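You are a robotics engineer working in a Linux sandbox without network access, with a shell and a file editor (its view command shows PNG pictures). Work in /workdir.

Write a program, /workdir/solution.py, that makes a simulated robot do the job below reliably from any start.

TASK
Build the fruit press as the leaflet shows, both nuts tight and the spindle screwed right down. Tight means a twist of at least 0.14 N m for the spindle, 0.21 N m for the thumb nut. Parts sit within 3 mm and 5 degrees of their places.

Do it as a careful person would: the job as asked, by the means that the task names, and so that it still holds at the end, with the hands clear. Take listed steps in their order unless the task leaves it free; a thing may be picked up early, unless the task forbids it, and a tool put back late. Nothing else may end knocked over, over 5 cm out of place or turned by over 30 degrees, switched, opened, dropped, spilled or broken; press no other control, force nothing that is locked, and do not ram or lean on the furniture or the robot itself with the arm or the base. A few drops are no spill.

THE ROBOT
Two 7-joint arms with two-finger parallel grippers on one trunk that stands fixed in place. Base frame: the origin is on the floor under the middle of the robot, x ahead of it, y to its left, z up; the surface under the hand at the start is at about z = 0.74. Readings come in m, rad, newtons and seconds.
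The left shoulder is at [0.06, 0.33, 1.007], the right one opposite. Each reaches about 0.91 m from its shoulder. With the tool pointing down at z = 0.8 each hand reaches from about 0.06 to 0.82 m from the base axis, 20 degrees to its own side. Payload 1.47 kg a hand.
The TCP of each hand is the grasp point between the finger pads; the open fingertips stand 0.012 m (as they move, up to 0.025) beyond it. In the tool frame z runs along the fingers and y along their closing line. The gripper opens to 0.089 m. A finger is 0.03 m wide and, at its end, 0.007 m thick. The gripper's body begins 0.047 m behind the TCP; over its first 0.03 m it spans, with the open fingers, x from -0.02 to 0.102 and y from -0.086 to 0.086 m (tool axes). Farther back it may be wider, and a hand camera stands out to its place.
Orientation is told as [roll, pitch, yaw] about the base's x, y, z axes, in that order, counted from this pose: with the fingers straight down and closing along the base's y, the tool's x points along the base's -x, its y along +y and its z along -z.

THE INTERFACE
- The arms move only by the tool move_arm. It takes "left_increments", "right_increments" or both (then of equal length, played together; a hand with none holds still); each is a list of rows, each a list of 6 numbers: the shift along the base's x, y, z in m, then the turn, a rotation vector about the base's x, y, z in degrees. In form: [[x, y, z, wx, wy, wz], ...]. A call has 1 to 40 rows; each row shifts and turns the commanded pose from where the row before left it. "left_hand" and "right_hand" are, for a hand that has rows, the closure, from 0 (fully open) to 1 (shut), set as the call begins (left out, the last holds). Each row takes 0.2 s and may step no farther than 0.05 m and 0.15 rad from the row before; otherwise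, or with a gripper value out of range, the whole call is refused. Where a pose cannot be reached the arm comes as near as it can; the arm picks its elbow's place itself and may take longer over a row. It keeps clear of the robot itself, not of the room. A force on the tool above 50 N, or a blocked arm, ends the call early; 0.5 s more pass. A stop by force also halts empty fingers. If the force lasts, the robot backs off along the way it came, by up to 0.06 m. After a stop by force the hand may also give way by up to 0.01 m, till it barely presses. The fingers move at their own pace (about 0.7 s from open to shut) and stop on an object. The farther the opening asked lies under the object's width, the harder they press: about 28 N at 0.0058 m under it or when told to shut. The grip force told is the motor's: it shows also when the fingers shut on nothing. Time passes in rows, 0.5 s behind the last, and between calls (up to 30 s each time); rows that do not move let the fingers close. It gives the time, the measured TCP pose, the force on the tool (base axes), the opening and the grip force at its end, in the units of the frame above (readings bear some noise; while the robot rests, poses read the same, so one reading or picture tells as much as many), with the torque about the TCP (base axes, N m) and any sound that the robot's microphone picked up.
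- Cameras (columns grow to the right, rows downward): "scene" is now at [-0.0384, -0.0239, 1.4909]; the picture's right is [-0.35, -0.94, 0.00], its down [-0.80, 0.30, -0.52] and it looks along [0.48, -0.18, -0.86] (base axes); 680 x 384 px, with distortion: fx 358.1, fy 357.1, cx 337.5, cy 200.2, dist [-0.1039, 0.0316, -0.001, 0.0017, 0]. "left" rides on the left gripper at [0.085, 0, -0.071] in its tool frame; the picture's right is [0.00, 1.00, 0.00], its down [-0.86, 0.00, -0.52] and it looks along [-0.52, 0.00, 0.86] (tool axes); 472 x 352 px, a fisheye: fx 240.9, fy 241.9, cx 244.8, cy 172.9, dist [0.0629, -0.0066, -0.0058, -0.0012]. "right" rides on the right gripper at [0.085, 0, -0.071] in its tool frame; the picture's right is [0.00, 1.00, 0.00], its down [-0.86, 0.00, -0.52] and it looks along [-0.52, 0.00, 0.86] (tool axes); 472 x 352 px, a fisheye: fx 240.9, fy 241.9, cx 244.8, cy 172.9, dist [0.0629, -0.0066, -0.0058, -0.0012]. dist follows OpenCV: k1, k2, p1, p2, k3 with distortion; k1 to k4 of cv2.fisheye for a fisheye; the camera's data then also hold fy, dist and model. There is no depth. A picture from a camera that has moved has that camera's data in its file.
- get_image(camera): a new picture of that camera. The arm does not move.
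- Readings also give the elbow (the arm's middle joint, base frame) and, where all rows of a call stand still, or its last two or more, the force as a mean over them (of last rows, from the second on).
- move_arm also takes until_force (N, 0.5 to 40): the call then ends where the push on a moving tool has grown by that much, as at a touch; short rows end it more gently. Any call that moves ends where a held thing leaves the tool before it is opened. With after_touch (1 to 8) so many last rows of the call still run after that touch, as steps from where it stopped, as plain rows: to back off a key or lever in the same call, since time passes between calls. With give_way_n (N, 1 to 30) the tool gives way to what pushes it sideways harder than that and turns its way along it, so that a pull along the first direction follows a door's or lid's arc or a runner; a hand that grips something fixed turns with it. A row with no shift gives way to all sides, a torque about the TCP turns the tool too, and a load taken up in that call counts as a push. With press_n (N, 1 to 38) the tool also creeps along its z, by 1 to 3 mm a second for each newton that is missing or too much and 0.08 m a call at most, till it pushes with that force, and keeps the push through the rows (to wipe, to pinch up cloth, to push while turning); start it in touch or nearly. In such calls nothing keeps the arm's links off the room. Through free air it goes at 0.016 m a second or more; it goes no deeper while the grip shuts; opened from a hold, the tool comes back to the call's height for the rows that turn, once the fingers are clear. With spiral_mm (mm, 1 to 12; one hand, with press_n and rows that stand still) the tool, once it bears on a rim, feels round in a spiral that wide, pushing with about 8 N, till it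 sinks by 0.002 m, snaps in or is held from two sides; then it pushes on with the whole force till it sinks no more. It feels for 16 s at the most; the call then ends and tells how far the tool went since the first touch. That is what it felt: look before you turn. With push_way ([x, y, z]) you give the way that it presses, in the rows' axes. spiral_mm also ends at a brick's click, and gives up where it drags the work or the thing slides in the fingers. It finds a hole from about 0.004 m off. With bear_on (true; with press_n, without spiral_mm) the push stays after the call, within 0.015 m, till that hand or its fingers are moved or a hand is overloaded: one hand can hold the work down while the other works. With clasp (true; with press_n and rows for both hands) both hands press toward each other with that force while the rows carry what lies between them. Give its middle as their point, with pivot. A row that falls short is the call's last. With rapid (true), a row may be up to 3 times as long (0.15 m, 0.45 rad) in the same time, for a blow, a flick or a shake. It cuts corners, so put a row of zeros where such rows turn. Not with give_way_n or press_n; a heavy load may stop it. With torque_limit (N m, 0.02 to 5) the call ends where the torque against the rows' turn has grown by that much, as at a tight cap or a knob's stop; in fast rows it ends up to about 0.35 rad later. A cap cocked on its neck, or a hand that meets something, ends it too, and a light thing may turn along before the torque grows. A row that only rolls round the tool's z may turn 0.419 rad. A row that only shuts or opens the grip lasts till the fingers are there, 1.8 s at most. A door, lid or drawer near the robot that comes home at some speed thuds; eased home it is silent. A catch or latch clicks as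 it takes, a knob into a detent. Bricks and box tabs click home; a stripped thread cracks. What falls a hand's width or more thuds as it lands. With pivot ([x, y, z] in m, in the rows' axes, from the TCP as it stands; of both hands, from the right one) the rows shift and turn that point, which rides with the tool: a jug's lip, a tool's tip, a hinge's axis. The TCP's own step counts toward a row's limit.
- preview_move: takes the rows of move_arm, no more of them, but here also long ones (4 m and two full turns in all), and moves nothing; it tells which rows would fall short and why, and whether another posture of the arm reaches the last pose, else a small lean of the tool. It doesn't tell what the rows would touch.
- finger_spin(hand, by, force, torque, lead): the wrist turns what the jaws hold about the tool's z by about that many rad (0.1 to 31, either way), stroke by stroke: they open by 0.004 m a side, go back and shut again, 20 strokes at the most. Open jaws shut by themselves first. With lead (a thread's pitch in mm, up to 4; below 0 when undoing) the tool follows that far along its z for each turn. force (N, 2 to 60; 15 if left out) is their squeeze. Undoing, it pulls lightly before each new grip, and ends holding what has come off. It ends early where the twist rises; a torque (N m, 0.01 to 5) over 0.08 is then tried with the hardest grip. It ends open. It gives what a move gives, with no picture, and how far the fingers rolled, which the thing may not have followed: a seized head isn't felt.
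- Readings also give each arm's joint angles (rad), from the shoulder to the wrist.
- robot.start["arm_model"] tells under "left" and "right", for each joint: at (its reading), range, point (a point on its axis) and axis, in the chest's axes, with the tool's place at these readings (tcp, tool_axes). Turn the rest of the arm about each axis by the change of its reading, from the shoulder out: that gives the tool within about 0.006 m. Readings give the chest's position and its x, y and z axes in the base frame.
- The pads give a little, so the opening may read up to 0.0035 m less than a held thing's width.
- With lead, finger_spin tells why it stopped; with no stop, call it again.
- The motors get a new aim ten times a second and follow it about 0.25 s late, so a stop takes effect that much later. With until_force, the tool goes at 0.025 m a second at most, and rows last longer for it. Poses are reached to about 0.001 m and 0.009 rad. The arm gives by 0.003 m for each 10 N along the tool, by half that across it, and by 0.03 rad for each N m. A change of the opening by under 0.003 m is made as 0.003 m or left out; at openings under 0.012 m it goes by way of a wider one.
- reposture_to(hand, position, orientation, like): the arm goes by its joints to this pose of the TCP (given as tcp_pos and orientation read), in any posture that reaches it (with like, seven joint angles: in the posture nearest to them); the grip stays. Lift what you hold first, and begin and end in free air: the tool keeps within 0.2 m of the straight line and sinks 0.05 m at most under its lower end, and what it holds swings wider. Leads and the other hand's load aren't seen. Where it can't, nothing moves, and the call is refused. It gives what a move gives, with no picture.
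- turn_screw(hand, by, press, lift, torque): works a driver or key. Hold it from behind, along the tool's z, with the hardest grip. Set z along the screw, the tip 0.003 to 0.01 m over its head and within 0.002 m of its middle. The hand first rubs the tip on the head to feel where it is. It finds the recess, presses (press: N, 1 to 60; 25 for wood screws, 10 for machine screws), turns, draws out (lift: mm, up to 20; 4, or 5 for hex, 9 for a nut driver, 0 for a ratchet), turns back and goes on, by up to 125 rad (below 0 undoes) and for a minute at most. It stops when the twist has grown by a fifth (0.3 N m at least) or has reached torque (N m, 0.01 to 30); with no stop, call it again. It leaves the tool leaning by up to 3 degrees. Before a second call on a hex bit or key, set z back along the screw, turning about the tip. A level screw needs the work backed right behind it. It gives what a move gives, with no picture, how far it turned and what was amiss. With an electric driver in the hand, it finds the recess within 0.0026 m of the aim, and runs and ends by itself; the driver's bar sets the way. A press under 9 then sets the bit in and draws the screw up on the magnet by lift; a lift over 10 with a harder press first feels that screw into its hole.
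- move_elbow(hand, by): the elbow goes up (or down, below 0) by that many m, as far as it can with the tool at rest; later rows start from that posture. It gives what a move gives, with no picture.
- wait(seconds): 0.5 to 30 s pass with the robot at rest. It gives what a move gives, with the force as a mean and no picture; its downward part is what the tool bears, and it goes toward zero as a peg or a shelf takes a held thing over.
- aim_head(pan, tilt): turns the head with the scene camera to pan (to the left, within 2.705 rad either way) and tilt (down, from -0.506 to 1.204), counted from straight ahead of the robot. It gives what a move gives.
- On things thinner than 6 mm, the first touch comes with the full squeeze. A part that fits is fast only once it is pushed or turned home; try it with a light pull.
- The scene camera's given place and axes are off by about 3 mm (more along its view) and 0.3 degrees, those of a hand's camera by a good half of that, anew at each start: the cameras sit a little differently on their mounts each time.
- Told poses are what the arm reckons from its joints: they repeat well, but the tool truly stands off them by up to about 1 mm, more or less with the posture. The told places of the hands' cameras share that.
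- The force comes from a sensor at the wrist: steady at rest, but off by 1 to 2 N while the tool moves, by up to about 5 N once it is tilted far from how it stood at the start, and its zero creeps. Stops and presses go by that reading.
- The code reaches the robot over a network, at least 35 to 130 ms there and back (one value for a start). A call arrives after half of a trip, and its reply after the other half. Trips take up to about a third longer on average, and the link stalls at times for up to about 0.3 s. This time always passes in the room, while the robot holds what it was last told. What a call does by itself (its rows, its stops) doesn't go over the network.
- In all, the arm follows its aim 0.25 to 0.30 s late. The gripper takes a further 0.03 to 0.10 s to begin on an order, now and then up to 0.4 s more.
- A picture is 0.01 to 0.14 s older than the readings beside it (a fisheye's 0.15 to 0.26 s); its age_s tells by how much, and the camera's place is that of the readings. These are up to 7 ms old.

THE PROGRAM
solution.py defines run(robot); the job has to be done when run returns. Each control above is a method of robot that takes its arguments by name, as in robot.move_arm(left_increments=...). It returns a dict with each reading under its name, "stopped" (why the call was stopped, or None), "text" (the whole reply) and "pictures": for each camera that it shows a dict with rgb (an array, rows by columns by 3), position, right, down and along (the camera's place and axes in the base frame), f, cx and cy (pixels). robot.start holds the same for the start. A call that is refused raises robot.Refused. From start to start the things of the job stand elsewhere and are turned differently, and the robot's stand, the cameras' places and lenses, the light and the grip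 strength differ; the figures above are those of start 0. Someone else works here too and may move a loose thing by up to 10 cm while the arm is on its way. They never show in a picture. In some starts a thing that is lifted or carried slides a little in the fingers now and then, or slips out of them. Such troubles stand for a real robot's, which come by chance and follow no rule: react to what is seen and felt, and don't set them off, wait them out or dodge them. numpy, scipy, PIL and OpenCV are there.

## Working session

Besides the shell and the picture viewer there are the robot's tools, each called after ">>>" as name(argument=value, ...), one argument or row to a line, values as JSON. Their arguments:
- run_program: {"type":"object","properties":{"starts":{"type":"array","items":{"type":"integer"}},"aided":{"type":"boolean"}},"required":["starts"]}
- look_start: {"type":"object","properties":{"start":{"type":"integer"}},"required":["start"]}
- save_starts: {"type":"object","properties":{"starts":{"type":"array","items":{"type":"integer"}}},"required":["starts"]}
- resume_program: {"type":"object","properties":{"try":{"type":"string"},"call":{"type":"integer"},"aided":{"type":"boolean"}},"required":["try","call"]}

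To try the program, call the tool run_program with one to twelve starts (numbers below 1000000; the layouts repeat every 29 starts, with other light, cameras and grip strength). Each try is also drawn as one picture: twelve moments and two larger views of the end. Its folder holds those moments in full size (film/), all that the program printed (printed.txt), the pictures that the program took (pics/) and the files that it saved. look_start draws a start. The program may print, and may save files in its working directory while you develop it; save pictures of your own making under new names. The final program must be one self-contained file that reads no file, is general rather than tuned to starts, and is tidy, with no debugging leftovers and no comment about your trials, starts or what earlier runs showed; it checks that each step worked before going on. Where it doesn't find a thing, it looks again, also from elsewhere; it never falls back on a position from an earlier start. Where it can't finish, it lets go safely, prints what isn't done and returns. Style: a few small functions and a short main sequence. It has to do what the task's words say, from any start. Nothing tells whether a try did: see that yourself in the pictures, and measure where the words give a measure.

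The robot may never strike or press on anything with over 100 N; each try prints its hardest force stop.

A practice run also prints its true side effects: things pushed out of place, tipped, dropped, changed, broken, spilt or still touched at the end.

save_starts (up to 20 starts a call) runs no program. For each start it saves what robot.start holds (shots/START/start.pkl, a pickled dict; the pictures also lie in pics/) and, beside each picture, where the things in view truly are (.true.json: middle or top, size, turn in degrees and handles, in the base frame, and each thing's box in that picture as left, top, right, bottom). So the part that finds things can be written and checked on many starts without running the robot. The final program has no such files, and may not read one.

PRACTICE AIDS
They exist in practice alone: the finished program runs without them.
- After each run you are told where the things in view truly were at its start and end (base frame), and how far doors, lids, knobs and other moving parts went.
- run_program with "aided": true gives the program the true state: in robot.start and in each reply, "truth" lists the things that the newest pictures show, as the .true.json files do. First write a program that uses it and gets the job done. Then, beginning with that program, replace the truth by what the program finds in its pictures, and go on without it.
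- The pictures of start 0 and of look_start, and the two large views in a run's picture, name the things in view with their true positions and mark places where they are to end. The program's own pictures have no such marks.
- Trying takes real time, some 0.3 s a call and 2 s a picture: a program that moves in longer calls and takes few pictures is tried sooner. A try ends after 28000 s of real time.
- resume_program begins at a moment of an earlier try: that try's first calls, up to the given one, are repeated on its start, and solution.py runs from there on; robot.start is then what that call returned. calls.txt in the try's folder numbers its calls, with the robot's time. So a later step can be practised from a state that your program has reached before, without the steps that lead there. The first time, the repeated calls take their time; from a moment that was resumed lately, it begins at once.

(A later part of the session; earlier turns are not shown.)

>>> run_program(
  starts=[60,59,61,62,64,65,67,69,70,71,74,86],
  aided=true,
)

```text
start 60: the program ran to its end; ended at 1642 s after 614 calls; force stops 0; side effects: none; picture: runs/032_start60/film.png
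truly, at the start (base frame, m): stave middle [0.554, 0.143, 0.801], turned -84.0 degrees; stave middle [0.629, 0.117, 0.801], turned -84.0 degrees; stave middle [0.564, 0.042, 0.801], turned -84.0 degrees; stave middle [0.636, 0.049, 0.801], turned -84.0 degrees; stave middle [0.622, 0.184, 0.801], turned -84.0 degrees; stave middle [0.561, 0.075, 0.801], turned -84.0 degrees; stave middle [0.64, 0.015, 0.801], turned -84.0 degrees; stave middle [0.568, 0.008, 0.801], turned -84.0 degrees; stave middle [0.626, 0.15, 0.801], turned -84.0 degrees; stave middle [0.551, 0.177, 0.801], turned -84.0 degrees; stave middle [0.633, 0.083, 0.801], turned -84.0 degrees; stave middle [0.558, 0.109, 0.801], turned -84.0 degrees; black hoop middle [0.355, 0.218, 0.749], turned -123.0 degrees; red top hoop middle [0.529, -0.385, 0.75], turned -89.0 degrees; pressing plate middle [0.525, -0.627, 0.761], turned -38.0 degrees; pressing block middle [0.306, -0.527, 0.806], turned -169.0 degrees
truly, at the end (base frame, m): stave middle [0.52, -0.12, 0.829], turned -91.0 degrees; stave middle [0.417, -0.093, 0.829], turned -120.0 degrees; stave middle [0.438, -0.072, 0.829], turned -150.0 degrees; stave middle [0.512, -0.092, 0.829], turned 120.0 degrees; stave middle [0.564, -0.087, 0.746], turned -156.0 degrees; stave middle [0.492, -0.168, 0.829], turned -151.0 degrees; stave middle [0.465, -0.065, 0.829], turned 0.0 degrees; stave middle [0.513, -0.148, 0.829], turned -121.0 degrees; stave middle [0.41, -0.12, 0.829], turned -90.0 degrees; stave middle [0.417, -0.147, 0.829], turned 119.0 degrees; stave middle [0.465, -0.175, 0.829], turned 180.0 degrees; stave middle [0.492, -0.072, 0.829], turned 150.0 degrees; black hoop middle [0.355, 0.218, 0.749], turned -123.0 degrees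; red top hoop middle [0.529, -0.385, 0.75], turned -89.0 degrees; pressing plate middle [0.465, -0.12, 0.795], turned 22.0 degrees; pressing block middle [0.465, -0.12, 0.854], turned -93.0 degrees

start 59: the program ran to its end; ended at 1724 s after 804 calls; force stops 0; side effects: none; picture: runs/032_start59/film.png
truly, at the start (base frame, m): stave middle [0.481, 0.161, 0.801], turned -76.0 degrees; stave middle [0.559, 0.146, 0.801], turned -76.0 degrees; stave middle [0.506, 0.062, 0.801], turned -76.0 degrees; stave middle [0.576, 0.08, 0.801], turned -76.0 degrees; stave middle [0.542, 0.212, 0.801], turned -76.0 degrees; stave middle [0.498, 0.095, 0.801], turned -76.0 degrees; stave middle [0.584, 0.047, 0.801], turned -76.0 degrees; stave middle [0.514, 0.029, 0.801], turned -76.0 degrees; stave middle [0.551, 0.179, 0.801], turned -76.0 degrees; stave middle [0.473, 0.194, 0.801], turned -76.0 degrees; stave middle [0.567, 0.113, 0.801], turned -76.0 degrees; stave middle [0.489, 0.128, 0.801], turned -76.0 degrees; black hoop middle [0.308, 0.156, 0.749], turned -83.0 degrees; red top hoop middle [0.451, -0.412, 0.75], turned 11.0 degrees; pressing plate middle [0.393, -0.628, 0.761], turned 90.0 degrees; pressing block middle [0.53, -0.594, 0.806], turned 22.0 degrees
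truly, at the end (base frame, m): stave middle [0.462, -0.143, 0.829], turned 120.0 degrees; stave middle [0.462, -0.197, 0.829], turned -120.0 degrees; stave middle [0.367, -0.198, 0.829], turned -60.0 degrees; stave middle [0.468, -0.17, 0.829], turned -90.0 degrees; stave middle [0.367, -0.143, 0.829], turned -121.0 degrees; stave middle [0.388, -0.218, 0.829], turned -30.0 degrees; stave middle [0.415, -0.225, 0.829], turned 0.0 degrees; stave middle [0.361, -0.17, 0.829], turned -90.0 degrees; stave middle [0.387, -0.122, 0.829], turned -148.0 degrees; stave middle [0.415, -0.115, 0.829], turned 0.0 degrees; stave middle [0.443, -0.123, 0.829], turned 149.0 degrees; stave middle [0.442, -0.218, 0.829], turned -150.0 degrees; black hoop middle [0.414, -0.17, 0.799], turned -1.0 degrees; red top hoop middle [0.416, -0.17, 0.877], turned 1.0 degrees; pressing plate middle [0.416, -0.17, 0.795], turned 165.0 degrees; pressing block middle [0.417, -0.17, 0.854], turned 84.0 degrees

start 61: the program ran to its end; ended at 1844 s after 845 calls; force stops 0; side effects: none; picture: runs/032_start61/film.png
truly, at the start (base frame, m): stave middle [0.58, 0.183, 0.801], turned -105.0 degrees; stave middle [0.64, 0.132, 0.801], turned -105.0 degrees; stave middle [0.553, 0.085, 0.801], turned -105.0 degrees; stave middle [0.623, 0.066, 0.801], turned -105.0 degrees; stave middle [0.658, 0.197, 0.801], turned -105.0 degrees; stave middle [0.562, 0.118, 0.801], turned -105.0 degrees; stave middle [0.614, 0.033, 0.801], turned -105.0 degrees; stave middle [0.544, 0.052, 0.801], turned -105.0 degrees; stave middle [0.649, 0.165, 0.801], turned -105.0 degrees; stave middle [0.589, 0.216, 0.801], turned -105.0 degrees; stave middle [0.632, 0.099, 0.801],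 turned -105.0 degrees; stave middle [0.571, 0.151, 0.801], turned -105.0 degrees; black hoop middle [0.393, 0.116, 0.749], turned -75.0 degrees; red top hoop middle [0.609, -0.37, 0.75], turned 133.0 degrees; pressing plate middle [0.385, -0.529, 0.761], turned 82.0 degrees; pressing block middle [0.66, -0.64, 0.806], turned 135.0 degrees
truly, at the end (base frame, m): stave middle [0.542, -0.218, 0.829], turned -149.0 degrees; stave middle [0.468, -0.198, 0.829], turned 120.0 degrees; stave middle [0.562, -0.143, 0.829], turned 120.0 degrees; stave middle [0.488, -0.122, 0.829], turned 30.0 degrees; stave middle [0.542, -0.123, 0.829], turned 150.0 degrees; stave middle [0.515, -0.115, 0.829], turned 0.0 degrees; stave middle [0.515, -0.225, 0.829], turned 0.0 degrees; stave middle [0.467, -0.142, 0.829], turned 60.0 degrees; stave middle [0.46, -0.17, 0.829], turned 90.0 degrees; stave middle [0.488, -0.218, 0.829], turned 150.0 degrees; stave middle [0.563, -0.197, 0.829], turned -120.0 degrees; black hoop middle [0.515, -0.17, 0.799], turned -179.0 degrees; red top hoop middle [0.515, -0.171, 0.877], turned -179.0 degrees; pressing plate middle [0.516, -0.17, 0.795], turned 126.0 degrees; pressing block middle [0.516, -0.17, 0.854], turned 180.0 degrees; crossbar middle [0.516, -0.169, 0.932], turned -90.0 degrees

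start 62: the program ran to its end; ended at 1629 s after 763 calls; force stops 0; side effects: none; picture: runs/032_start62/film.png
truly, at the start (base frame, m): stave middle [0.501, 0.054, 0.801], turned -96.0 degrees; stave middle [0.569, 0.013, 0.801], turned -96.0 degrees; stave middle [0.49, -0.047, 0.801], turned -96.0 degrees; stave middle [0.562, -0.055, 0.801], turned -96.0 degrees; stave middle [0.576, 0.08, 0.801], turned -96.0 degrees; stave middle [0.494, -0.013, 0.801], turned -96.0 degrees; stave middle [0.558, -0.089, 0.801], turned -96.0 degrees; stave middle [0.487, -0.081, 0.801], turned -96.0 degrees; stave middle [0.573, 0.047, 0.801], turned -96.0 degrees; stave middle [0.505, 0.088, 0.801], turned -96.0 degrees; stave middle [0.565, -0.021, 0.801], turned -96.0 degrees; stave middle [0.498, 0.021, 0.801], turned -96.0 degrees; black hoop middle [0.315, 0.037, 0.749], turned -66.0 degrees; red top hoop middle [0.486, -0.498, 0.75], turned -96.0 degrees; pressing plate middle [0.243, -0.799, 0.761], turned -30.0 degrees; pressing block middle [0.371, -0.646, 0.806], turned 156.0 degrees
truly, at the end (base frame, m): stave middle [0.463, -0.242, 0.829], turned 121.0 degrees; stave middle [0.443, -0.222, 0.829], turned 150.0 degrees; stave middle [0.368, -0.297, 0.829], turned 120.0 degrees; stave middle [0.388, -0.222, 0.829], turned -150.0 degrees; stave middle [0.415, -0.215, 0.829], turned -1.0 degrees; stave middle [0.362, -0.27, 0.829], turned 90.0 degrees; stave middle [0.463, -0.297, 0.829], turned -120.0 degrees; stave middle [0.388, -0.318, 0.829], turned 150.0 degrees; stave middle [0.468, -0.27, 0.829], turned -90.0 degrees; stave middle [0.415, -0.325, 0.829], turned -1.0 degrees; stave middle [0.443, -0.317, 0.829], turned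 -150.0 degrees; stave middle [0.368, -0.243, 0.829], turned 60.0 degrees; black hoop middle [0.415, -0.27, 0.799], turned 0.0 degrees; red top hoop middle [0.417, -0.27, 0.877], turned 0.0 degrees; pressing block middle [0.416, -0.269, 0.854], turned -143.0 degrees; crossbar middle [0.415, -0.269, 0.932], turned -90.0 degrees

start 64: the program ran to its end; ended at 1851 s after 866 calls; force stops 0; side effects: none; picture: runs/032_start64/film.png
truly, at the start (base frame, m): stave middle [0.499, 0.04, 0.801], turned -89.0 degrees; stave middle [0.571, 0.007, 0.801], turned -89.0 degrees; stave middle [0.501, -0.062, 0.801], turned -89.0 degrees; stave middle [0.573, -0.061, 0.801], turned -89.0 degrees; stave middle [0.57, 0.075, 0.801], turned -89.0 degrees; stave middle [0.5, -0.028, 0.801], turned -89.0 degrees; stave middle [0.573, -0.095, 0.801], turned -89.0 degrees; stave middle [0.501, -0.096, 0.801], turned -89.0 degrees; stave middle [0.571, 0.041, 0.801], turned -89.0 degrees; stave middle [0.498, 0.074, 0.801], turned -89.0 degrees; stave middle [0.572, -0.027, 0.801], turned -89.0 degrees; stave middle [0.5, 0.006, 0.801], turned -89.0 degrees; black hoop middle [0.378, 0.028, 0.749], turned -93.0 degrees; red top hoop middle [0.498, -0.502, 0.75], turned -86.0 degrees; pressing plate middle [0.454, -0.764, 0.761], turned -168.0 degrees; pressing block middle [0.313, -0.615, 0.806], turned 40.0 degrees
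truly, at the end (base frame, m): stave middle [0.388, -0.222, 0.829], turned 31.0 degrees; stave middle [0.443, -0.222, 0.829], turned 150.0 degrees; stave middle [0.368, -0.298, 0.829], turned 120.0 degrees; stave middle [0.463, -0.243, 0.829], turned 120.0 degrees; stave middle [0.415, -0.215, 0.829], turned 0.0 degrees; stave middle [0.36, -0.27, 0.829], turned 90.0 degrees; stave middle [0.415, -0.325, 0.829], turned 0.0 degrees; stave middle [0.388, -0.318, 0.829], turned 151.0 degrees; stave middle [0.47, -0.27, 0.829], turned -90.0 degrees; stave middle [0.443, -0.318, 0.829], turned -150.0 degrees; stave middle [0.462, -0.297, 0.829], turned -121.0 degrees; stave middle [0.367, -0.242, 0.829], turned 60.0 degrees; black hoop middle [0.414, -0.27, 0.799], turned 179.0 degrees; red top hoop middle [0.415, -0.271, 0.877], turned -1.0 degrees; pressing plate middle [0.416, -0.27, 0.795], turned -93.0 degrees; pressing block middle [0.416, -0.27, 0.854], turned 100.0 degrees

start 65: the program ran to its end; ended at 3600 s after 1601 calls; force stops 0; side effects: none; picture: runs/032_start65/film.png
truly, at the start (base frame, m): stave middle [0.437, 0.208, 0.801], turned -97.0 degrees; stave middle [0.504, 0.165, 0.801], turned -97.0 degrees; stave middle [0.424, 0.107, 0.801], turned -97.0 degrees; stave middle [0.495, 0.098, 0.801], turned -97.0 degrees; stave middle [0.513, 0.233, 0.801], turned -97.0 degrees; stave middle [0.428, 0.141, 0.801], turned -97.0 degrees; stave middle [0.491, 0.064, 0.801], turned -97.0 degrees; stave middle [0.42, 0.073, 0.801], turned -97.0 degrees; stave middle [0.508, 0.199, 0.801], turned -97.0 degrees; stave middle [0.441, 0.242, 0.801], turned -97.0 degrees; stave middle [0.5, 0.132, 0.801], turned -97.0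 degrees; stave middle [0.433, 0.174, 0.801], turned -97.0 degrees; black hoop middle [0.285, 0.143, 0.749], turned 95.0 degrees; red top hoop middle [0.571, -0.358, 0.75], turned -12.0 degrees; pressing plate middle [0.503, -0.588, 0.761], turned -102.0 degrees; pressing block middle [0.213, -0.575, 0.806], turned 177.0 degrees
truly, at the end (base frame, m): stave middle [0.47, -0.12, 0.829], turned -91.0 degrees; stave middle [0.415, -0.175, 0.829], turned 0.0 degrees; stave middle [0.493, 0.005, 0.795], turned 46.0 degrees; stave middle [0.316, 0.006, 0.795], turned -135.0 degrees; stave middle [0.453, -0.121, 0.801], turned -3.0 degrees; stave middle [0.492, -0.271, 0.795], turned 0.0 degrees; stave middle [0.317, -0.046, 0.795], turned -135.0 degrees; stave middle [0.42, 0.073, 0.801], turned -97.0 degrees; stave middle [0.463, -0.093, 0.829], turned -61.0 degrees; stave middle [0.415, -0.065, 0.829], turned 0.0 degrees; stave middle [0.29, 0.131, 0.795], turned -46.0 degrees; stave middle [0.391, -0.296, 0.795], turned -180.0 degrees; black hoop middle [0.285, 0.143, 0.749], turned 95.0 degrees; red top hoop middle [0.571, -0.358, 0.75], turned -12.0 degrees; pressing plate middle [0.414, -0.12, 0.795], turned -42.0 degrees; pressing block middle [0.414, -0.119, 0.854], turned -94.0 degrees

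start 67: the program ran to its end; ended at 1815 s after 817 calls; force stops 0; side effects: none; picture: runs/032_start67/film.png
truly, at the start (base frame, m): stave middle [0.475, 0.198, 0.801], turned -107.0 degrees; stave middle [0.533, 0.144, 0.801], turned -107.0 degrees; stave middle [0.444, 0.1, 0.801], turned -107.0 degrees; stave middle [0.513, 0.079, 0.801], turned -107.0 degrees; stave middle [0.554, 0.209, 0.801], turned -107.0 degrees; stave middle [0.455, 0.133, 0.801], turned -107.0 degrees; stave middle [0.503, 0.046, 0.801], turned -107.0 degrees; stave middle [0.434, 0.068, 0.801], turned -107.0 degrees; stave middle [0.544, 0.176, 0.801], turned -107.0 degrees; stave middle [0.485, 0.23, 0.801], turned -107.0 degrees; stave middle [0.523, 0.111, 0.801], turned -107.0 degrees; stave middle [0.465, 0.165, 0.801], turned -107.0 degrees; black hoop middle [0.302, 0.175, 0.749], turned -90.0 degrees; red top hoop middle [0.501, -0.348, 0.75], turned 163.0 degrees; pressing plate middle [0.304, -0.587, 0.761], turned -92.0 degrees; pressing block middle [0.543, -0.483, 0.806], turned -90.0 degrees
truly, at the end (base frame, m): stave middle [0.442, -0.073, 0.829], turned 150.0 degrees; stave middle [0.387, -0.168, 0.829], turned 150.0 degrees; stave middle [0.387, -0.072, 0.829], turned -149.0 degrees; stave middle [0.415, -0.175, 0.829], turned 180.0 degrees; stave middle [0.368, -0.148, 0.829], turned 120.0 degrees; stave middle [0.463, -0.148, 0.829], turned -120.0 degrees; stave middle [0.368, -0.093, 0.829], turned -120.0 degrees; stave middle [0.462, -0.093, 0.829], turned -60.0 degrees; stave middle [0.442, -0.168, 0.829], turned -150.0 degrees; stave middle [0.361, -0.12, 0.829], turned 90.0 degrees; black hoop middle [0.415, -0.121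, 0.799], turned 179.0 degrees; red top hoop middle [0.417, -0.121, 0.877], turned 180.0 degrees; pressing plate middle [0.415, -0.12, 0.795], turned -17.0 degrees; pressing block middle [0.416, -0.12, 0.854], turned -46.0 degrees; crossbar middle [0.415, -0.12, 0.932], turned 90.0 degrees; spindle middle [0.415, -0.12, 0.956], turned 154.0 degrees

start 69: the program ran to its end; ended at 1700 s after 776 calls; force stops 0; side effects: none; picture: runs/032_start69/film.png
truly, at the start (base frame, m): stave middle [0.5, 0.122, 0.801], turned -95.0 degrees; stave middle [0.568, 0.081, 0.801], turned -95.0 degrees; stave middle [0.49, 0.02, 0.801], turned -95.0 degrees; stave middle [0.562, 0.013, 0.801], turned -95.0 degrees; stave middle [0.574, 0.149, 0.801], turned -95.0 degrees; stave middle [0.493, 0.054, 0.801], turned -95.0 degrees; stave middle [0.559, -0.02, 0.801], turned -95.0 degrees; stave middle [0.487, -0.014, 0.801], turned -95.0 degrees; stave middle [0.571, 0.115, 0.801], turned -95.0 degrees; stave middle [0.503, 0.155, 0.801], turned -95.0 degrees; stave middle [0.565, 0.047, 0.801], turned -95.0 degrees; stave middle [0.497, 0.088, 0.801], turned -95.0 degrees; black hoop middle [0.366, 0.139, 0.749], turned -87.0 degrees; red top hoop middle [0.541, -0.457, 0.75], turned 0.0 degrees; pressing plate middle [0.485, -0.626, 0.761], turned 139.0 degrees; pressing block middle [0.607, -0.612, 0.806], turned -52.0 degrees
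truly, at the end (base frame, m): stave middle [0.513, -0.142, 0.829], turned 120.0 degrees; stave middle [0.493, -0.122, 0.829], turned 150.0 degrees; stave middle [0.418, -0.197, 0.829], turned 120.0 degrees; stave middle [0.418, -0.142, 0.829], turned -120.0 degrees; stave middle [0.465, -0.115, 0.829], turned 1.0 degrees; stave middle [0.413, -0.17, 0.829], turned 90.0 degrees; stave middle [0.438, -0.122, 0.829], turned -149.0 degrees; stave middle [0.438, -0.218, 0.829], turned -30.0 degrees; stave middle [0.52, -0.169, 0.829], turned -90.0 degrees; stave middle [0.465, -0.225, 0.829], turned 0.0 degrees; stave middle [0.513, -0.197, 0.829], turned 60.0 degrees; stave middle [0.493, -0.218, 0.829], turned -150.0 degrees; black hoop middle [0.466, -0.17, 0.799], turned -180.0 degrees; red top hoop middle [0.466, -0.171, 0.877], turned 1.0 degrees; pressing plate middle [0.467, -0.17, 0.795], turned -178.0 degrees; pressing block middle [0.467, -0.17, 0.854], turned -2.0 degrees

start 70: the program ran to its end; ended at 1775 s after 795 calls; force stops 0; side effects: none; picture: runs/032_start70/film.png
truly, at the start (base frame, m): stave middle [0.464, 0.033, 0.801], turned -67.0 degrees; stave middle [0.543, 0.03, 0.801], turned -67.0 degrees; stave middle [0.504, -0.061, 0.801], turned -67.0 degrees; stave middle [0.57, -0.033, 0.801], turned -67.0 degrees; stave middle [0.516, 0.092, 0.801], turned -67.0 degrees; stave middle [0.49, -0.03, 0.801], turned -67.0 degrees; stave middle [0.583, -0.064, 0.801], turned -67.0 degrees; stave middle [0.517, -0.092, 0.801], turned -67.0 degrees; stave middle [0.53, 0.061, 0.801], turned -67.0 degrees; stave middle [0.45, 0.064, 0.801], turned -67.0 degrees; stave middle [0.557, -0.002, 0.801], turned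 -67.0 degrees; stave middle [0.477, 0.001, 0.801], turned -67.0 degrees; black hoop middle [0.315, 0.172, 0.749], turned 85.0 degrees; red top hoop middle [0.526, -0.442, 0.75], turned -153.0 degrees; pressing plate middle [0.482, -0.632, 0.761], turned 121.0 degrees; pressing block middle [0.593, -0.618, 0.806], turned -30.0 degrees
truly, at the end (base frame, m): stave middle [0.387, -0.122, 0.829], turned 31.0 degrees; stave middle [0.442, -0.122, 0.829], turned 150.0 degrees; stave middle [0.388, -0.217, 0.829], turned 149.0 degrees; stave middle [0.463, -0.142, 0.829], turned 120.0 degrees; stave middle [0.415, -0.115, 0.829], turned 0.0 degrees; stave middle [0.367, -0.197, 0.829], turned 121.0 degrees; stave middle [0.415, -0.225, 0.829], turned 0.0 degrees; stave middle [0.36, -0.17, 0.829], turned -89.0 degrees; stave middle [0.47, -0.17, 0.829], turned -90.0 degrees; stave middle [0.442, -0.217, 0.829], turned -150.0 degrees; stave middle [0.462, -0.197, 0.829], turned -120.0 degrees; stave middle [0.368, -0.142, 0.829], turned 60.0 degrees; black hoop middle [0.416, -0.169, 0.799], turned -1.0 degrees; red top hoop middle [0.415, -0.17, 0.877], turned 180.0 degrees; pressing plate middle [0.415, -0.17, 0.795], turned -179.0 degrees; pressing block middle [0.415, -0.17, 0.854], turned 30.0 degrees

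start 71: the program ran to its end; ended at 1684 s after 791 calls; force stops 0; side effects: none; picture: runs/032_start71/film.png
truly, at the start (base frame, m): stave middle [0.545, 0.172, 0.801], turned -109.0 degrees; stave middle [0.602, 0.116, 0.801], turned -109.0 degrees; stave middle [0.512, 0.076, 0.801], turned -109.0 degrees; stave middle [0.58, 0.052, 0.801], turned -109.0 degrees; stave middle [0.624, 0.181, 0.801], turned -109.0 degrees; stave middle [0.523, 0.108, 0.801], turned -109.0 degrees; stave middle [0.569, 0.02, 0.801], turned -109.0 degrees; stave middle [0.501, 0.043, 0.801], turned -109.0 degrees; stave middle [0.613, 0.148, 0.801], turned -109.0 degrees; stave middle [0.556, 0.204, 0.801], turned -109.0 degrees; stave middle [0.591, 0.084, 0.801], turned -109.0 degrees; stave middle [0.534, 0.14, 0.801], turned -109.0 degrees; black hoop middle [0.363, 0.114, 0.749], turned -72.0 degrees; red top hoop middle [0.556, -0.295, 0.75], turned 82.0 degrees; pressing plate middle [0.436, -0.526, 0.761], turned -90.0 degrees; pressing block middle [0.532, -0.526, 0.806], turned -119.0 degrees
truly, at the end (base frame, m): stave middle [0.493, -0.167, 0.829], turned -150.0 degrees; stave middle [0.513, -0.147, 0.829], turned 60.0 degrees; stave middle [0.418, -0.148, 0.829], turned 120.0 degrees; stave middle [0.52, -0.12, 0.829], turned -90.0 degrees; stave middle [0.465, -0.065, 0.829], turned -180.0 degrees; stave middle [0.41, -0.12, 0.829], turned 90.0 degrees; stave middle [0.465, -0.175, 0.829], turned 180.0 degrees; stave middle [0.438, -0.168, 0.829], turned 150.0 degrees; stave middle [0.512, -0.092, 0.829], turned -61.0 degrees; stave middle [0.493, -0.072, 0.829], turned 150.0 degrees; stave middle [0.438, -0.073, 0.829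], turned 30.0 degrees; stave middle [0.418, -0.092, 0.829], turned 61.0 degrees; black hoop middle [0.466, -0.12, 0.799], turned -179.0 degrees; red top hoop middle [0.466, -0.119, 0.877], turned -179.0 degrees; pressing plate middle [0.465, -0.12, 0.795], turned -29.0 degrees; pressing block middle [0.465, -0.119, 0.854], turned -72.0 degrees

start 74: the program ran to its end; ended at 2332 s after 1032 calls; force stops 0; side effects: none; picture: runs/032_start74/film.png
truly, at the start (base frame, m): stave middle [0.507, -0.015, 0.801], turned -72.0 degrees; stave middle [0.586, -0.026, 0.801], turned -72.0 degrees; stave middle [0.538, -0.112, 0.801], turned -72.0 degrees; stave middle [0.606, -0.09, 0.801], turned -72.0 degrees; stave middle [0.565, 0.039, 0.801], turned -72.0 degrees; stave middle [0.527, -0.08, 0.801], turned -72.0 degrees; stave middle [0.617, -0.123, 0.801], turned -72.0 degrees; stave middle [0.548, -0.145, 0.801], turned -72.0 degrees; stave middle [0.575, 0.007, 0.801], turned -72.0 degrees; stave middle [0.496, 0.017, 0.801], turned -72.0 degrees; stave middle [0.596, -0.058, 0.801], turned -72.0 degrees; stave middle [0.517, -0.048, 0.801], turned -72.0 degrees; black hoop middle [0.37, 0.138, 0.749], turned 93.0 degrees; red top hoop middle [0.591, -0.539, 0.75], turned -92.0 degrees; pressing plate middle [0.432, -0.672, 0.761], turned -127.0 degrees; pressing block middle [0.704, -0.686, 0.806], turned 17.0 degrees
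truly, at the end (base frame, m): stave middle [0.438, -0.222, 0.829], turned 31.0 degrees; stave middle [0.493, -0.222, 0.829], turned 150.0 degrees; stave middle [0.417, -0.297, 0.829], turned 120.0 degrees; stave middle [0.513, -0.242, 0.829], turned 119.0 degrees; stave middle [0.465, -0.215, 0.829], turned 1.0 degrees; stave middle [0.41, -0.27, 0.829], turned 90.0 degrees; stave middle [0.465, -0.325, 0.829], turned 0.0 degrees; stave middle [0.438, -0.318, 0.829], turned 150.0 degrees; stave middle [0.52, -0.27, 0.829], turned -90.0 degrees; stave middle [0.493, -0.317, 0.829], turned -150.0 degrees; stave middle [0.513, -0.297, 0.829], turned -121.0 degrees; stave middle [0.417, -0.242, 0.829], turned 59.0 degrees; black hoop middle [0.466, -0.27, 0.799], turned 0.0 degrees; red top hoop middle [0.465, -0.27, 0.877], turned 0.0 degrees; pressing plate middle [0.466, -0.269, 0.795], turned -67.0 degrees; pressing block middle [0.467, -0.269, 0.854], turned 62.0 degrees

start 86: the program ran to its end; ended at 1713 s after 796 calls; force stops 0; side effects: none; picture: runs/032_start86/film.png
truly, at the start (base frame, m): stave middle [0.478, 0.1, 0.801], turned -98.0 degrees; stave middle [0.544, 0.056, 0.801], turned -98.0 degrees; stave middle [0.463, -0.001, 0.801], turned -98.0 degrees; stave middle [0.534, -0.012, 0.801], turned -98.0 degrees; stave middle [0.554, 0.123, 0.801], turned -98.0 degrees; stave middle [0.468, 0.032, 0.801], turned -98.0 degrees; stave middle [0.53, -0.045, 0.801], turned -98.0 degrees; stave middle [0.458, -0.035, 0.801], turned -98.0 degrees; stave middle [0.549, 0.089, 0.801], turned -98.0 degrees; stave middle [0.483, 0.133, 0.801], turned -98.0 degrees; stave middle [0.539, 0.022, 0.801], turned -98.0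 degrees; stave middle [0.473, 0.066, 0.801], turned -98.0 degrees; black hoop middle [0.333, 0.069, 0.749], turned -99.0 degrees; red top hoop middle [0.521, -0.445, 0.75], turned 83.0 degrees; pressing plate middle [0.346, -0.648, 0.761], turned 32.0 degrees; pressing block middle [0.471, -0.657, 0.806], turned 91.0 degrees
truly, at the end (base frame, m): stave middle [0.463, -0.192, 0.829], turned 120.0 degrees; stave middle [0.443, -0.172, 0.829], turned 150.0 degrees; stave middle [0.368, -0.247, 0.829], turned 120.0 degrees; stave middle [0.388, -0.172, 0.829], turned -149.0 degrees; stave middle [0.415, -0.165, 0.829], turned 1.0 degrees; stave middle [0.36, -0.22, 0.829], turned 90.0 degrees; stave middle [0.463, -0.247, 0.829], turned -120.0 degrees; stave middle [0.388, -0.267, 0.829], turned 150.0 degrees; stave middle [0.47, -0.22, 0.829], turned -90.0 degrees; stave middle [0.415, -0.275, 0.829], turned 0.0 degrees; stave middle [0.442, -0.267, 0.829], turned -150.0 degrees; stave middle [0.368, -0.192, 0.829], turned 59.0 degrees; black hoop middle [0.416, -0.22, 0.799], turned -180.0 degrees; red top hoop middle [0.416, -0.22, 0.877], turned 178.0 degrees; pressing plate middle [0.416, -0.221, 0.795], turned 92.0 degrees; pressing block middle [0.417, -0.221, 0.854], turned 152.0 degrees
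```

```bash
cd /workdir; for d in runs/032_*; do echo $d $(grep -c 'spun.*twist' $d/log.txt); grep -vE "^ *[0-9]+ +[0-9]+s " $d/log.txt | cut -c1-150 | uniq -c; done
```

```text
runs/032_start59 3
runs/032_start60 0
      2 stave: it has slipped out of the fingers
      1 stave: the grip has failed
      1 stave: it has slipped out of the fingers
      1 stave: it is not where it was
      1 stave: it has slipped out of the fingers
      6 stave: there is no way to grip it
      1 Stopped at the step 'staves': there is no way to grip it. Not done: staves, black hoop, red hoop, crossbar, first thumb nut, second thumb nut, spindle
runs/032_start61 3
      1 red hoop: it has slipped out of the fingers
runs/032_start62 3
runs/032_start64 3
      1 plate: the grip has failed
runs/032_start65 0
      1 stave: it has slipped out of the fingers
     16 stave: it does not go in
      1 Stopped at the step 'staves': it could not be put in its place. Not done: staves, black hoop, red hoop, crossbar, first thumb nut, second thumb nut, s
runs/032_start67 3
      1 spindle: the grip has failed
      1 spindle: it has slipped out of the fingers
runs/032_start69 3
      1 stave: it has slipped out of the fingers
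runs/032_start70 3
runs/032_start71 4
runs/032_start74 2
      2 spindle: it is not as it was left
     13 spindle: the grip has failed
      1 Stopped at the step 'spindle': it could not be put in its place. Not done: spindle.
runs/032_start86 3
      1 black hoop: it is not where it was
```

```bash
cd /workdir; grep -n "" runs/032_start60/log.txt | tail -62 | cut -c1-210
```

```text
121: 405   794s hover rack 0.51 [-1.32  0.39  0.  ] [ 0.    0.   -0.08]
122: 408   798s gripped 1.17 11.90 [-0.5  0.4  0. ]
123: 415   806s in hand stave 0.83 foot [ 0.45  0.54 -0.83] [ 0.72 -0.23 -0.21] TRUE [1.08 0.42 0.54] tilt 1/0.8
124: 419   817s anchor 0.69 [ 0.14 -0.14  0.09] [ 0.    0.   -0.05]
125: 424   824s mouth [-0.27  0.69 -8.14] [-0.   -0.03  0.14] [-0.5  0.9  0.3]
126: 425   825s touch [ 0.13  0.49 -0.74] [-1.4  1.9  5.4] 11.90 0.07
127: 429   828s sits stave 0.82 [ 1.41  1.39 -0.91] [-0.23 -0.18 -0.36]
128: 429   828s PLAN stave table [ 613.91 -119.5   740.  ] l x-0 z80 lean-35 c5.6 tw31/-65 st0.36
129: 432   860s hover rack 0.51 [ 0.13 -1.23  0.  ] [ 0.    0.   -0.04]
130: 435   864s gripped 1.08 0.00 [-0.2  0.9  0.5]
131:stave: the grip has failed
132: 443   878s found rack 0.98+0.55 [592.29  95.87 748.5 ] t0 0.80+0.46 [596.04  61.87 748.5 ] t0
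133: 449   887s found rack 1.01+0.57 [592.5   95.99 748.5 ] t0 0.82+0.43 [596.11  61.99 748.5 ] t0
134: 451   893s found stave 0.72+0.78 [584.05 180.22 791.64] t49 0.80+0.67 [577.42 179.56 775.42] t67
135: 457   923s found stave 0.71+0.72 [584.04 180.83 792.42] t49 0.65+0.58 [587.7  181.16 793.39] t125
136: 457   923s PLAN stave base [-47.63 -27.5   34.  ] l x4 z99 lean0 c1.7 tw-70/-6 st0.55
137: 464   962s hover stave 0.64 [-1.49 -1.54  0.  ] [ 0.  -0.  -0.6]
138: 467   967s gripped 0.49 12.20 [-0.4  0.8  0.6]
139:stave: it has slipped out of the fingers
140: 475   984s found stave 1.15+0.79 [562.39 -86.49 749.26] t93 1.16+0.76 [562.21 -84.71 753.98] t88
141: 481  1013s found stave 1.14+0.73 [562.22 -86.29 746.79] t91 0.95+0.73 [562.15 -86.05 746.49] t90
142: 481  1013s PLAN stave table [ 588.91 -269.5   740.  ] l x-0 z80 lean-45 c6.0 tw20/-61 st0.51
143: 490  1059s hover stave 0.33 [1.82 1.61 1.3 ] [ 0.65  1.6  -1.93]
144:stave: it is not where it was
145: 496  1069s found stave 0.91+0.95 [580.02 179.73 749.96] t91 1.23+0.73 [595.88 180.87 764.3 ] t90
146: 502  1097s found stave 1.23+0.74 [596.41 181.5  764.43] t90 0.90+0.75 [596.46 181.55 764.2 ] t89
147: 502  1097s PLAN stave table [ 588.91 -269.5   740.  ] r x-0 z80 lean-55 c6.5 tw124/74 st0.53
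148: 507  1140s hover stave 0.73 [-0.15 -0.24  0.46] [-0.3  -0.51 -0.12]
149: 512  1147s gripped 0.86 22.10 [-0.5  0.6  2.5]
150: 517  1174s set down [0.39 0.1  0.59] [-0.7  0.3  0.6]
151: 520  1177s sits stave 0.72 [-1.62  0.2  -2.55] [-0.33  0.04  0.89]
152: 520  1177s PLAN stave base [-47.63 -27.5   34.  ] r x-4 z99 lean0 c1.7 tw-52/94 st0.47
153: 523  1186s hover stave 0.67 [-0.39  0.74  0.  ] [0.   0.   0.58]
154: 529  1194s gripped 0.36 11.90 [-0.3  0.1  0.5]
155:stave: it has slipped out of the fingers
156: 532  1198s found stave 1.21+0.66 [ 587.75 -267.62  799.27] t1 1.18+0.63 [ 588.32 -268.03  795.  ] t0
157: 538  1226s found stave 0.94+0.70 [ 588.5  -268.32  795.04] t0 1.10+0.62 [ 588.46 -268.21  795.  ] t0
158: 538  1226s PLAN stave base [-47.63 -27.5   34.  ] r x8 z99 lean0 c2.1 tw-52/-86 st0.47
159: 541  1258s hover stave 0.70 [ 0.61 -0.5   0.  ] [-0.   -0.    0.62]
160: 547  1265s gripped 0.10 11.90 [-0.1  0.1  0.3]
161: 554  1272s in hand stave 0.81 foot [-1.7  -0.32 -1.8 ] [0.37 0.52 0.78] TRUE [1.32 1.35 1.7 ] tilt 179/0.8
162: 558  1283s anchor 0.62 [-0.55  0.37 -0.01] [ 0.    0.   -0.14]
163: 563  1290s mouth [-0.34  0.   -7.57] [-0.06  0.01 -0.02] [-0.1  0.1 -0.1]
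164: 564  1292s touch [ 0.76  0.4  -0.77] [-1.2  0.   5.7] 11.90 1.10
165: 568  1295s sits stave 0.78 [-0.84  1.06 -0.61] [0.34 0.23 0.2 ]
166:stave: there is no way to grip it
167: 570  1328s found stave 1.14+0.73 [561.61 -86.21 752.75] t93 1.15+0.71 [561.9  -85.82 747.49] t92
168: 576  1357s found stave 1.15+0.73 [562.12 -85.85 746.32] t90 0.98+0.73 [562.12 -85.78 746.57] t90
169:stave: there is no way to grip it
170: 578  1390s found stave 0.98+0.74 [561.74 -86.15 752.89] t82 1.15+0.72 [561.41 -85.81 747.13] t89
171: 584  1421s found stave 1.14+0.71 [562.24 -85.82 746.31] t90 0.97+0.72 [562.23 -85.82 746.39] t90
172:stave: there is no way to grip it
173: 588  1456s found stave 1.14+0.74 [561.43 -86.25 752.63] t92 1.15+0.73 [561.52 -85.89 746.92] t90
174: 594  1484s found stave 1.15+0.73 [562.3  -85.98 746.39] t90 0.98+0.72 [562.25 -85.81 746.91] t89
175:stave: there is no way to grip it
176: 596  1517s found stave 1.13+0.73 [561.5  -86.03 752.85] t94 0.98+0.74 [561.77 -85.76 752.39] t85
177: 602  1545s found stave 1.15+0.71 [562.03 -85.71 747.1 ] t90 0.99+0.71 [562.04 -85.73 747.73] t90
178:stave: there is no way to grip it
179: 606  1580s found stave 1.14+0.73 [561.54 -86.53 753.46] t93 0.98+0.71 [562.35 -87.78 755.63] t79
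180: 612  1608s found stave 1.15+0.71 [562.42 -85.92 746.57] t90 0.97+0.72 [562.43 -85.92 746.58] t90
181:stave: there is no way to grip it
182:Stopped at the step 'staves': there is no way to grip it. Not done: staves, black hoop, red hoop, crossbar, first thumb nut, second thumb nut, spindle.
```

```bash
cd /workdir; grep -n "" runs/032_start60/log.txt | sed -n '60,121p' | grep -vE "anchor|mouth|touch|gripped" | cut -c1-190; cat dev/fits.py | head -40
```

```text
60: 173   371s in hand stave 0.82 foot [-0.54  0.97 -1.4 ] [ 0.34 -0.73  0.21] TRUE [ 1.19 -0.25  1.56] tilt 1/0.4
64: 187   393s sits stave 0.64 [ 0.62 -0.17 -1.03] [ 0.02 -0.63 -0.17]
65: 187   393s PLAN stave base [ -0. -55.  34.] r x-5 z92 lean-15 c1.6 tw65/-24 st0.60
66: 190   401s hover rack 0.62 [-0.49 -0.22  0.  ] [ 0.    0.   -0.25]
68: 203   418s in hand stave 0.82 foot [-3.17 -0.36 -1.85] [-0.61  0.08  0.26] TRUE [ 1.1  -0.29  1.47] tilt 1/0.7
72: 217   440s sits stave 0.76 [ 0.29 -0.24  0.44] [-0.18 -0.44  0.26]
73: 217   440s PLAN stave base [27.5  47.63 34.  ] r x0 z99 lean0 c1.7 tw54/-61 st0.60
74: 220   450s hover rack 0.53 [0.31 0.73 0.  ] [0.   0.   0.12]
76: 233   466s in hand stave 0.77 foot [-2.29 -0.73 -1.26] [-0.63 -0.16 -0.22] TRUE [ 1.24 -0.66  0.68] tilt 0/0.3
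80: 247   489s sits stave 0.80 [-0.13  0.32 -0.57] [ 0.04 -0.01 -0.68]
81: 247   489s PLAN stave base [ 47.63 -27.5   34.  ] r x-4 z99 lean0 c1.7 tw63/38 st0.54
82: 250   500s hover rack 0.63 [-0.73 -0.06  0.  ] [ 0.    0.   -0.04]
84: 263   514s in hand stave 0.79 foot [-0.99  0.72 -1.22] [-0.7  -0.16  1.47] TRUE [-0.22 -1.53  1.22] tilt 1/1.0
88: 274   534s sits stave 0.72 [-0.29  0.66  0.69] [ 0.11  0.14 -0.48]
89: 274   534s PLAN stave base [ 27.5  -47.63  34.  ] r x0 z99 lean0 c1.7 tw57/10 st0.58
90: 277   542s hover rack 0.55 [-0.26 -0.31  0.  ] [0.   0.   0.22]
92: 290   557s in hand stave 0.68 foot [-0.02 -0.82 -0.87] [-0.99  0.17  1.63] TRUE [-1.09 -1.36  0.66] tilt 2/1.3
96: 304   579s sits stave 0.77 [-0.09 -0.49  0.35] [-0.24 -0.04 -0.72]
97: 304   579s PLAN stave base [-27.5   47.63  34.  ] r x-4 z99 lean0 c1.7 tw60/-4 st0.56
98: 307   588s hover rack 0.66 [0.28 0.14 0.  ] [ 0.    0.   -0.09]
100: 320   604s in hand stave 0.76 foot [-1.27  0.18 -1.44] [-0.63 -0.55  0.51] TRUE [ 1.38 -1.23  1.54] tilt 1/1.1
104: 334   626s sits stave 0.73 [ 0.64 -1.91 -0.67] [-1.29 -0.45 -0.82]
105: 334   626s PLAN stave base [-47.63  27.5   34.  ] l x4 z99 lean0 c1.7 tw-63/-70 st0.54
106: 350   652s calibrated left 0.74 [-0.68  0.76  0.98] [-0.03  0.04 -0.14] [ 465.  -119.   739.9] [ 0.    0.   -0.12]
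107: 353   661s hover rack 0.61 [1.45 0.23 0.  ] [ 0.    0.   -0.65]
109:stave: it has slipped out of the fingers
110: 363   677s found stave 1.07+0.63 [627.68 116.97 801.92] t1 1.09+0.59 [627.8  117.67 795.  ] t0
111: 369   706s found stave 0.99+0.66 [627.36 117.07 801.04] t1 1.02+0.55 [627.57 117.64 795.  ] t0
112: 369   706s PLAN stave base [-47.63  27.5   34.  ] r x-1 z92 lean-15 c1.4 tw63/30 st0.62
113: 372   741s hover rack 0.44 [-0.75 -1.26  0.  ] [0.   0.   0.26]
115: 384   755s in hand stave 0.87 foot [-0.37 -0.76 -1.78] [-1.39 -0.39  0.77] TRUE [ 0.17 -1.52  1.18] tilt 2/1.6
119: 398   778s sits stave 0.75 [ 0.57 -0.37  0.42] [-0.6  -0.63 -0.53]
120: 398   778s PLAN stave base [-55.   0.  34.] l x4 z99 lean0 c1.7 tw-66/-37 st0.53
121: 405   794s hover rack 0.51 [-1.32  0.39  0.  ] [ 0.    0.   -0.08]
"""usage: fits.py run cols size sel...   sel = view numbers (all fits of that view) ; rN = raw view"""
import sys; sys.path.insert(0,'/workdir/dev')
from common import *
def rundir(r): return sorted(glob.glob(f'/workdir/runs/{r}*'))[0]
def getview(run,n,mount=None):
    d=pickle.load(open(f'{rundir(run)}/v/{n}.pkl','rb')); v=View(d['pic'],d['mount'] if mount is None else mount,[(gripper(round(d['width'],3)),d['tool'])]); v.tool=d['tool']; v.n=n; v.width=d['width']; return v
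def fits(run):
    out=[]
    with open(f'{rundir(run)}/fits.pkl','rb') as f:
        while True:
            try: out.append(pickle.load(f))
            except EOFError: return out
def others(f): return [(globals()[s],p) for s,p in f['others']]
if __name__=='__main__':
    run,cols,size=sys.argv[1],int(sys.argv[2]),int(sys.argv[3]); ims=[]; F=fits(run)
    for a in sys.argv[4:]:
        if a[0]=='r':
            a,_,box=a.partition(':'); box=list(map(int,box.split(','))) if box else None
            ims.append(draw(getview(run,int(a[1:])),[],size=size,name=a,box=box)); continue
        for f in F:
            if f['views']==[int(a)]:
                ims.append(draw(getview(run,int(a),f['mount']),[(globals()[f['shape']],f['pose'])],others(f),size=size,name=f"{a} {f['shape']} {f['match']:.2f}",step=3*MM))
    mont(ims,cols)
```

```bash
cd /workdir; grep -n "" runs/032_start65/log.txt | sed -n '50,135p' | cut -c1-190
```

```text
50: 146   278s sits stave 0.84 [ 0.08  0.1  -1.59] [ 0.27  0.18 -0.39]
51: 146   278s PLAN stave base [ 0. 55. 34.] r x0 z87 lean-15 c2.1 tw-67/58 st0.59
52: 149   288s hover rack 0.64 [-0.05  0.03  0.  ] [0.   0.   0.12]
53: 153   294s gripped 0.51 22.10 [-0.4 -0.1  0.6]
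54: 160   303s in hand stave 0.82 foot [ 2.76 -0.92 -1.93] [ 0.38 -0.81  0.21] TRUE [-1.88 -0.31  1.86] tilt 1/0.7
55: 164   314s anchor 0.66 [-0.02 -0.09  0.07] [0.   0.   0.11]
56: 166   318s mouth [ 0.29 -0.24 -8.74] [-0.01  0.08  0.26] [0.1 0.4 0.3]
57: 167   319s touch [ 0.69  0.26 -0.14] [-0.6 -1.   6. ] 22.10 1.83
58: 171   323s sits stave 0.75 [-0.52  0.1  -0.76] [ 0.28  0.41 -0.68]
59: 171   323s PLAN stave base [ -0. -55.  34.] r x0 z87 lean-15 c2.1 tw-62/-117 st0.62
60: 174   332s hover rack 0.67 [0.12 0.   0.  ] [0.   0.   0.02]
61: 178   338s gripped 1.50 22.10 [-0.2 -0.3  0.3]
62:stave: it has slipped out of the fingers
63: 186   354s lies at stave 0.43 [-0.85  0.42 -5.49] [0.26 0.44 4.13]
64: 188   358s found stave 0.78+0.87 [ 448.54 -113.21  765.7 ] t77 0.84+0.71 [ 451.05 -134.49  766.4 ] t76
65: 194   386s found stave 0.57+0.81 [ 450.59 -118.89  799.72] t89 0.42+0.95 [ 304.35 -180.32  750.63] t88
66: 194   386s PLAN stave base [ -0. -55.  34.] l x-5 z92 lean-15 c1.6 tw-83/59 st0.40
67: 210   437s calibrated left 0.70 [-1.6  -0.7  -1.58] [-0.07  0.42 -0.39] [ 417.1 -120.9  740.7] [0.   0.   0.36]
68: 213   447s hover rack 0.72 [-0.4  -1.08  0.  ] [0.   0.   0.18]
69: 219   454s gripped 0.71 12.00 [-0.2 -0.4  0.6]
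70: 226   464s in hand stave 0.83 foot [ 1.17 -0.58 -1.01] [ 0.05 -0.43  0.08] TRUE [-1.35  1.19  0.24] tilt 0/0.5
71: 230   475s anchor 0.63 [-0.26 -0.45  0.36] [ 0.    0.   -0.07]
72: 235   482s mouth [-0.59  0.38 -8.21] [ 0.05 -0.04  0.23] [ 0.5 -0.4  0.5]
73: 236   483s touch [-0.29 -0.22  5.39] [ 0.4 -0.2  0.9] 12.00 6.48
74: 240   487s sits stave 0.69 [-0.4  -1.16  3.78] [-0.18  0.1  -0.11]
75: 240   487s PLAN stave base [27.5  47.63 34.  ] l x0 z99 lean0 c1.7 tw-73/17 st0.42
76: 243   496s hover rack 0.69 [-0.11  0.34  0.  ] [ 0.   0.  -0.1]
77: 248   502s gripped 0.67 12.00 [ 0.1 -0.2  0.4]
78: 255   511s in hand stave 0.80 foot [ 0.44  0.78 -1.05] [ 0.62 -0.53  0.39] TRUE [-0.67 -0.02  1.09] tilt 0/1.0
79: 264   525s in hand stave 0.84 foot [-0.    0.04 -0.11] [ 0.02 -0.13  0.17] TRUE [-0.55 -0.17  1.58] tilt 1/0.2
80: 273   540s in hand stave 0.83 foot [0.1  0.48 0.  ] [ 0.16 -0.09 -0.24] TRUE [-0.97  0.31  1.67] tilt 1/0.2
81: 282   554s in hand stave 0.84 foot [-0.9  -0.07 -0.05] [0.11 0.52 0.07] TRUE [-0.88  0.17  1.53] tilt 1/0.2
82: 291   569s in hand stave 0.84 foot [-0.03  0.04  0.19] [-0.01 -0.04 -0.08] TRUE [-0.29  0.52  1.55] tilt 1/0.2
83: 300   584s in hand stave 0.81 foot [-0.42 -0.92 -2.14] [-0.56  0.22  0.29] TRUE [-0.07  0.67  1.4 ] tilt 1/0.9
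84:stave: it does not go in
85: 307   611s set down [-0.52 -0.36 -0.1 ] [ 0.  -0.4  0.4]
86: 315   624s found stave 1.13+0.66 [292.33 130.55 798.92] t1 1.11+0.64 [291.78 130.96 795.  ] t0
87: 321   649s found stave 1.05+0.67 [291.85 130.97 795.  ] t0 0.91+0.72 [291.62 130.94 795.02] t0
88: 321   649s PLAN stave base [27.5  47.63 34.  ] r x0 z99 lean0 c1.7 tw30/-64 st0.56
89: 324   679s hover rack 0.60 [0.48 0.93 0.  ] [ 0.    0.   -0.31]
90: 330   686s gripped 0.60 12.00 [-0.4 -0.1  0. ]
91: 337   695s in hand stave 0.84 foot [ 1.19  2.1  -3.61] [ 0.59 -0.79  0.22] TRUE [-0.25 -1.07  3.86] tilt 1/1.0
92: 346   710s in hand stave 0.83 foot [ 0.17 -1.1  -0.16] [-0.65 -0.34 -0.26] TRUE [-0.27 -1.3   3.99] tilt 1/0.8
93: 355   725s in hand stave 0.86 foot [-0.16  0.21 -0.37] [ 0.07 -0.09 -0.12] TRUE [ 0.21 -1.51  3.98] tilt 0/0.3
94: 364   739s in hand stave 0.82 foot [ 0.24 -0.45  0.31] [-0.11 -0.14  0.12] TRUE [-0.36 -0.81  4.47] tilt 1/0.3
95: 373   754s in hand stave 0.82 foot [-0.13 -1.18  0.11] [-0.48  0.17 -0.17] TRUE [-0.41 -0.59  4.15] tilt 1/1.0
96: 382   768s in hand stave 0.83 foot [-0.82  0.91 -0.32] [0.22 0.34 0.24] TRUE [-0.53 -1.23  2.96] tilt 2/1.0
97:stave: it does not go in
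98: 389   795s set down [ 0.42 -0.48 -3.18] [-0.3  0.1  2.1]
99: 393   799s found stave 1.26+0.64 [ 392.21 -296.01  795.  ] t0 1.26+0.63 [ 392.39 -296.09  799.21] t0
100: 399   827s found stave 0.95+0.74 [ 392.38 -296.18  795.04] t0 1.11+0.63 [ 392.37 -296.35  795.  ] t0
101: 399   827s PLAN stave base [27.5  47.63 34.  ] r x0 z99 lean0 c1.7 tw38/-64 st0.55
102: 402   862s hover rack 0.58 [-0.08 -0.79  0.  ] [ 0.    0.   -0.04]
103: 408   869s gripped 0.97 12.00 [0.4 0.  0.1]
104: 415   879s in hand stave 0.86 foot [ 1.15  2.71 -3.33] [ 1.01 -0.38  0.13] TRUE [-0.49 -0.37  2.96] tilt 1/1.0
105: 424   894s in hand stave 0.87 foot [-0.3  -1.88 -0.16] [-1.06 -0.02 -0.24] TRUE [-0.11 -1.09  3.03] tilt 1/1.0
106: 433   908s in hand stave 0.84 foot [ 0.02 -0.91 -0.09] [-0.6  -0.14 -0.22] TRUE [-0.05 -1.06  3.23] tilt 1/0.7
107: 442   922s in hand stave 0.83 foot [-0.27 -0.99  0.22] [-0.36  0.11  0.12] TRUE [ 0.3  -0.37  3.71] tilt 1/0.5
108: 451   937s in hand stave 0.81 foot [ 0.25 -0.32 -0.16] [-0.3  -0.21 -0.21] TRUE [-0.53 -0.85  3.96] tilt 0/0.4
109: 460   951s in hand stave 0.83 foot [-0.04 -0.39 -0.03] [-0.24  0.01  0.12] TRUE [ 0.3  -0.16  4.28] tilt 1/0.4
110:stave: it does not go in
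111: 467   979s set down [ 0.9   0.   -1.27] [ 0.1 -0.9  2.4]
112: 471   984s found stave 1.11+0.63 [317.05   6.64 799.44] t1 1.12+0.62 [317.18   6.06 795.  ] t0
113: 477  1010s found stave 1.03+0.61 [316.62   6.67 795.  ] t0 0.82+0.76 [317.03   6.44 795.02] t0
114: 477  1010s PLAN stave base [27.5  47.63 34.  ] r x0 z99 lean0 c1.7 tw40/-64 st0.52
115: 480  1040s hover rack 0.60 [0.27 0.01 0.  ] [0.   0.   0.05]
116: 485  1046s gripped 0.62 12.00 [0.4 0.  0.7]
117: 492  1055s in hand stave 0.81 foot [ 0.79  3.03 -3.44] [ 1.18 -0.41  0.02] TRUE [-0.29 -0.17  3.87] tilt 1/1.4
118: 501  1070s in hand stave 0.83 foot [ 1.3  -2.09 -1.92] [-1.26 -0.66 -0.37] TRUE [-0.51 -0.56  2.93] tilt 1/1.4
119: 510  1085s in hand stave 0.77 foot [-0.11 -1.22 -0.11] [-0.76  0.17 -0.07] TRUE [-0.25 -1.61  3.72] tilt 1/0.7
120: 519  1099s in hand stave 0.79 foot [ 0.37 -1.63  0.23] [-0.72 -0.17 -0.17] TRUE [-0.66 -1.44  2.89] tilt 1/0.7
121: 528  1114s in hand stave 0.76 foot [-0.61  2.41 -1.92] [ 1.29  0.28 -0.01] TRUE [-0.38 -1.5   2.45] tilt 2/1.2
122: 537  1128s in hand stave 0.75 foot [-0.04 -1.23  0.11] [-0.49  0.08  0.02] TRUE [-0.4  -0.87  3.05] tilt 0/0.4
123:stave: it does not go in
124: 544  1156s set down [ 0.09  0.45 -2.85] [0.4 0.3 0.9]
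125: 548  1161s found stave 1.08+0.61 [317.63 -46.15 795.  ] t0 1.07+0.60 [318.58 -45.82 798.95] t1
126: 554  1187s found stave 1.00+0.65 [318.34 -46.07 795.  ] t0 0.77+0.76 [318.5  -46.14 795.04] t0
127: 554  1187s PLAN stave base [27.5  47.63 34.  ] l x0 z99 lean0 c1.7 tw-70/17 st0.36
128: 561  1224s hover rack 0.55 [1.27 0.84 0.  ] [0.   0.   0.35]
129: 567  1232s gripped 0.65 12.00 [0.2 0.2 0.4]
130: 574  1240s in hand stave 0.79 foot [ 0.88 -1.85 -1.04] [-0.82 -0.57  0.68] TRUE [0.01 0.35 0.97] tilt 1/0.6
131: 583  1254s in hand stave 0.82 foot [ 0.03  0.47 -0.19] [ 0.25 -0.02  0.17] TRUE [0.08 0.11 0.96] tilt 1/0.4
132: 592  1269s in hand stave 0.84 foot [-0.44  1.04  0.01] [ 0.31  0.02 -0.23] TRUE [ 0.34 -0.81  1.26] tilt 1/0.4
133: 601  1283s in hand stave 0.81 foot [ 0.22 -0.33  0.11] [ 0.09 -0.03  0.07] TRUE [-0.99  0.57  1.75] tilt 1/0.4
134: 610  1298s in hand stave 0.83 foot [ 0.05  0.21 -0.17] [ 0.25 -0.04  0.  ] TRUE [-0.52  1.02  2.12] tilt 1/0.2
135: 619  1312s in hand stave 0.82 foot [-0.25  0.63  0.19] [ 0.21  0.17 -0.17] TRUE [-1.19  0.48  1.03] tilt 1/0.2
```

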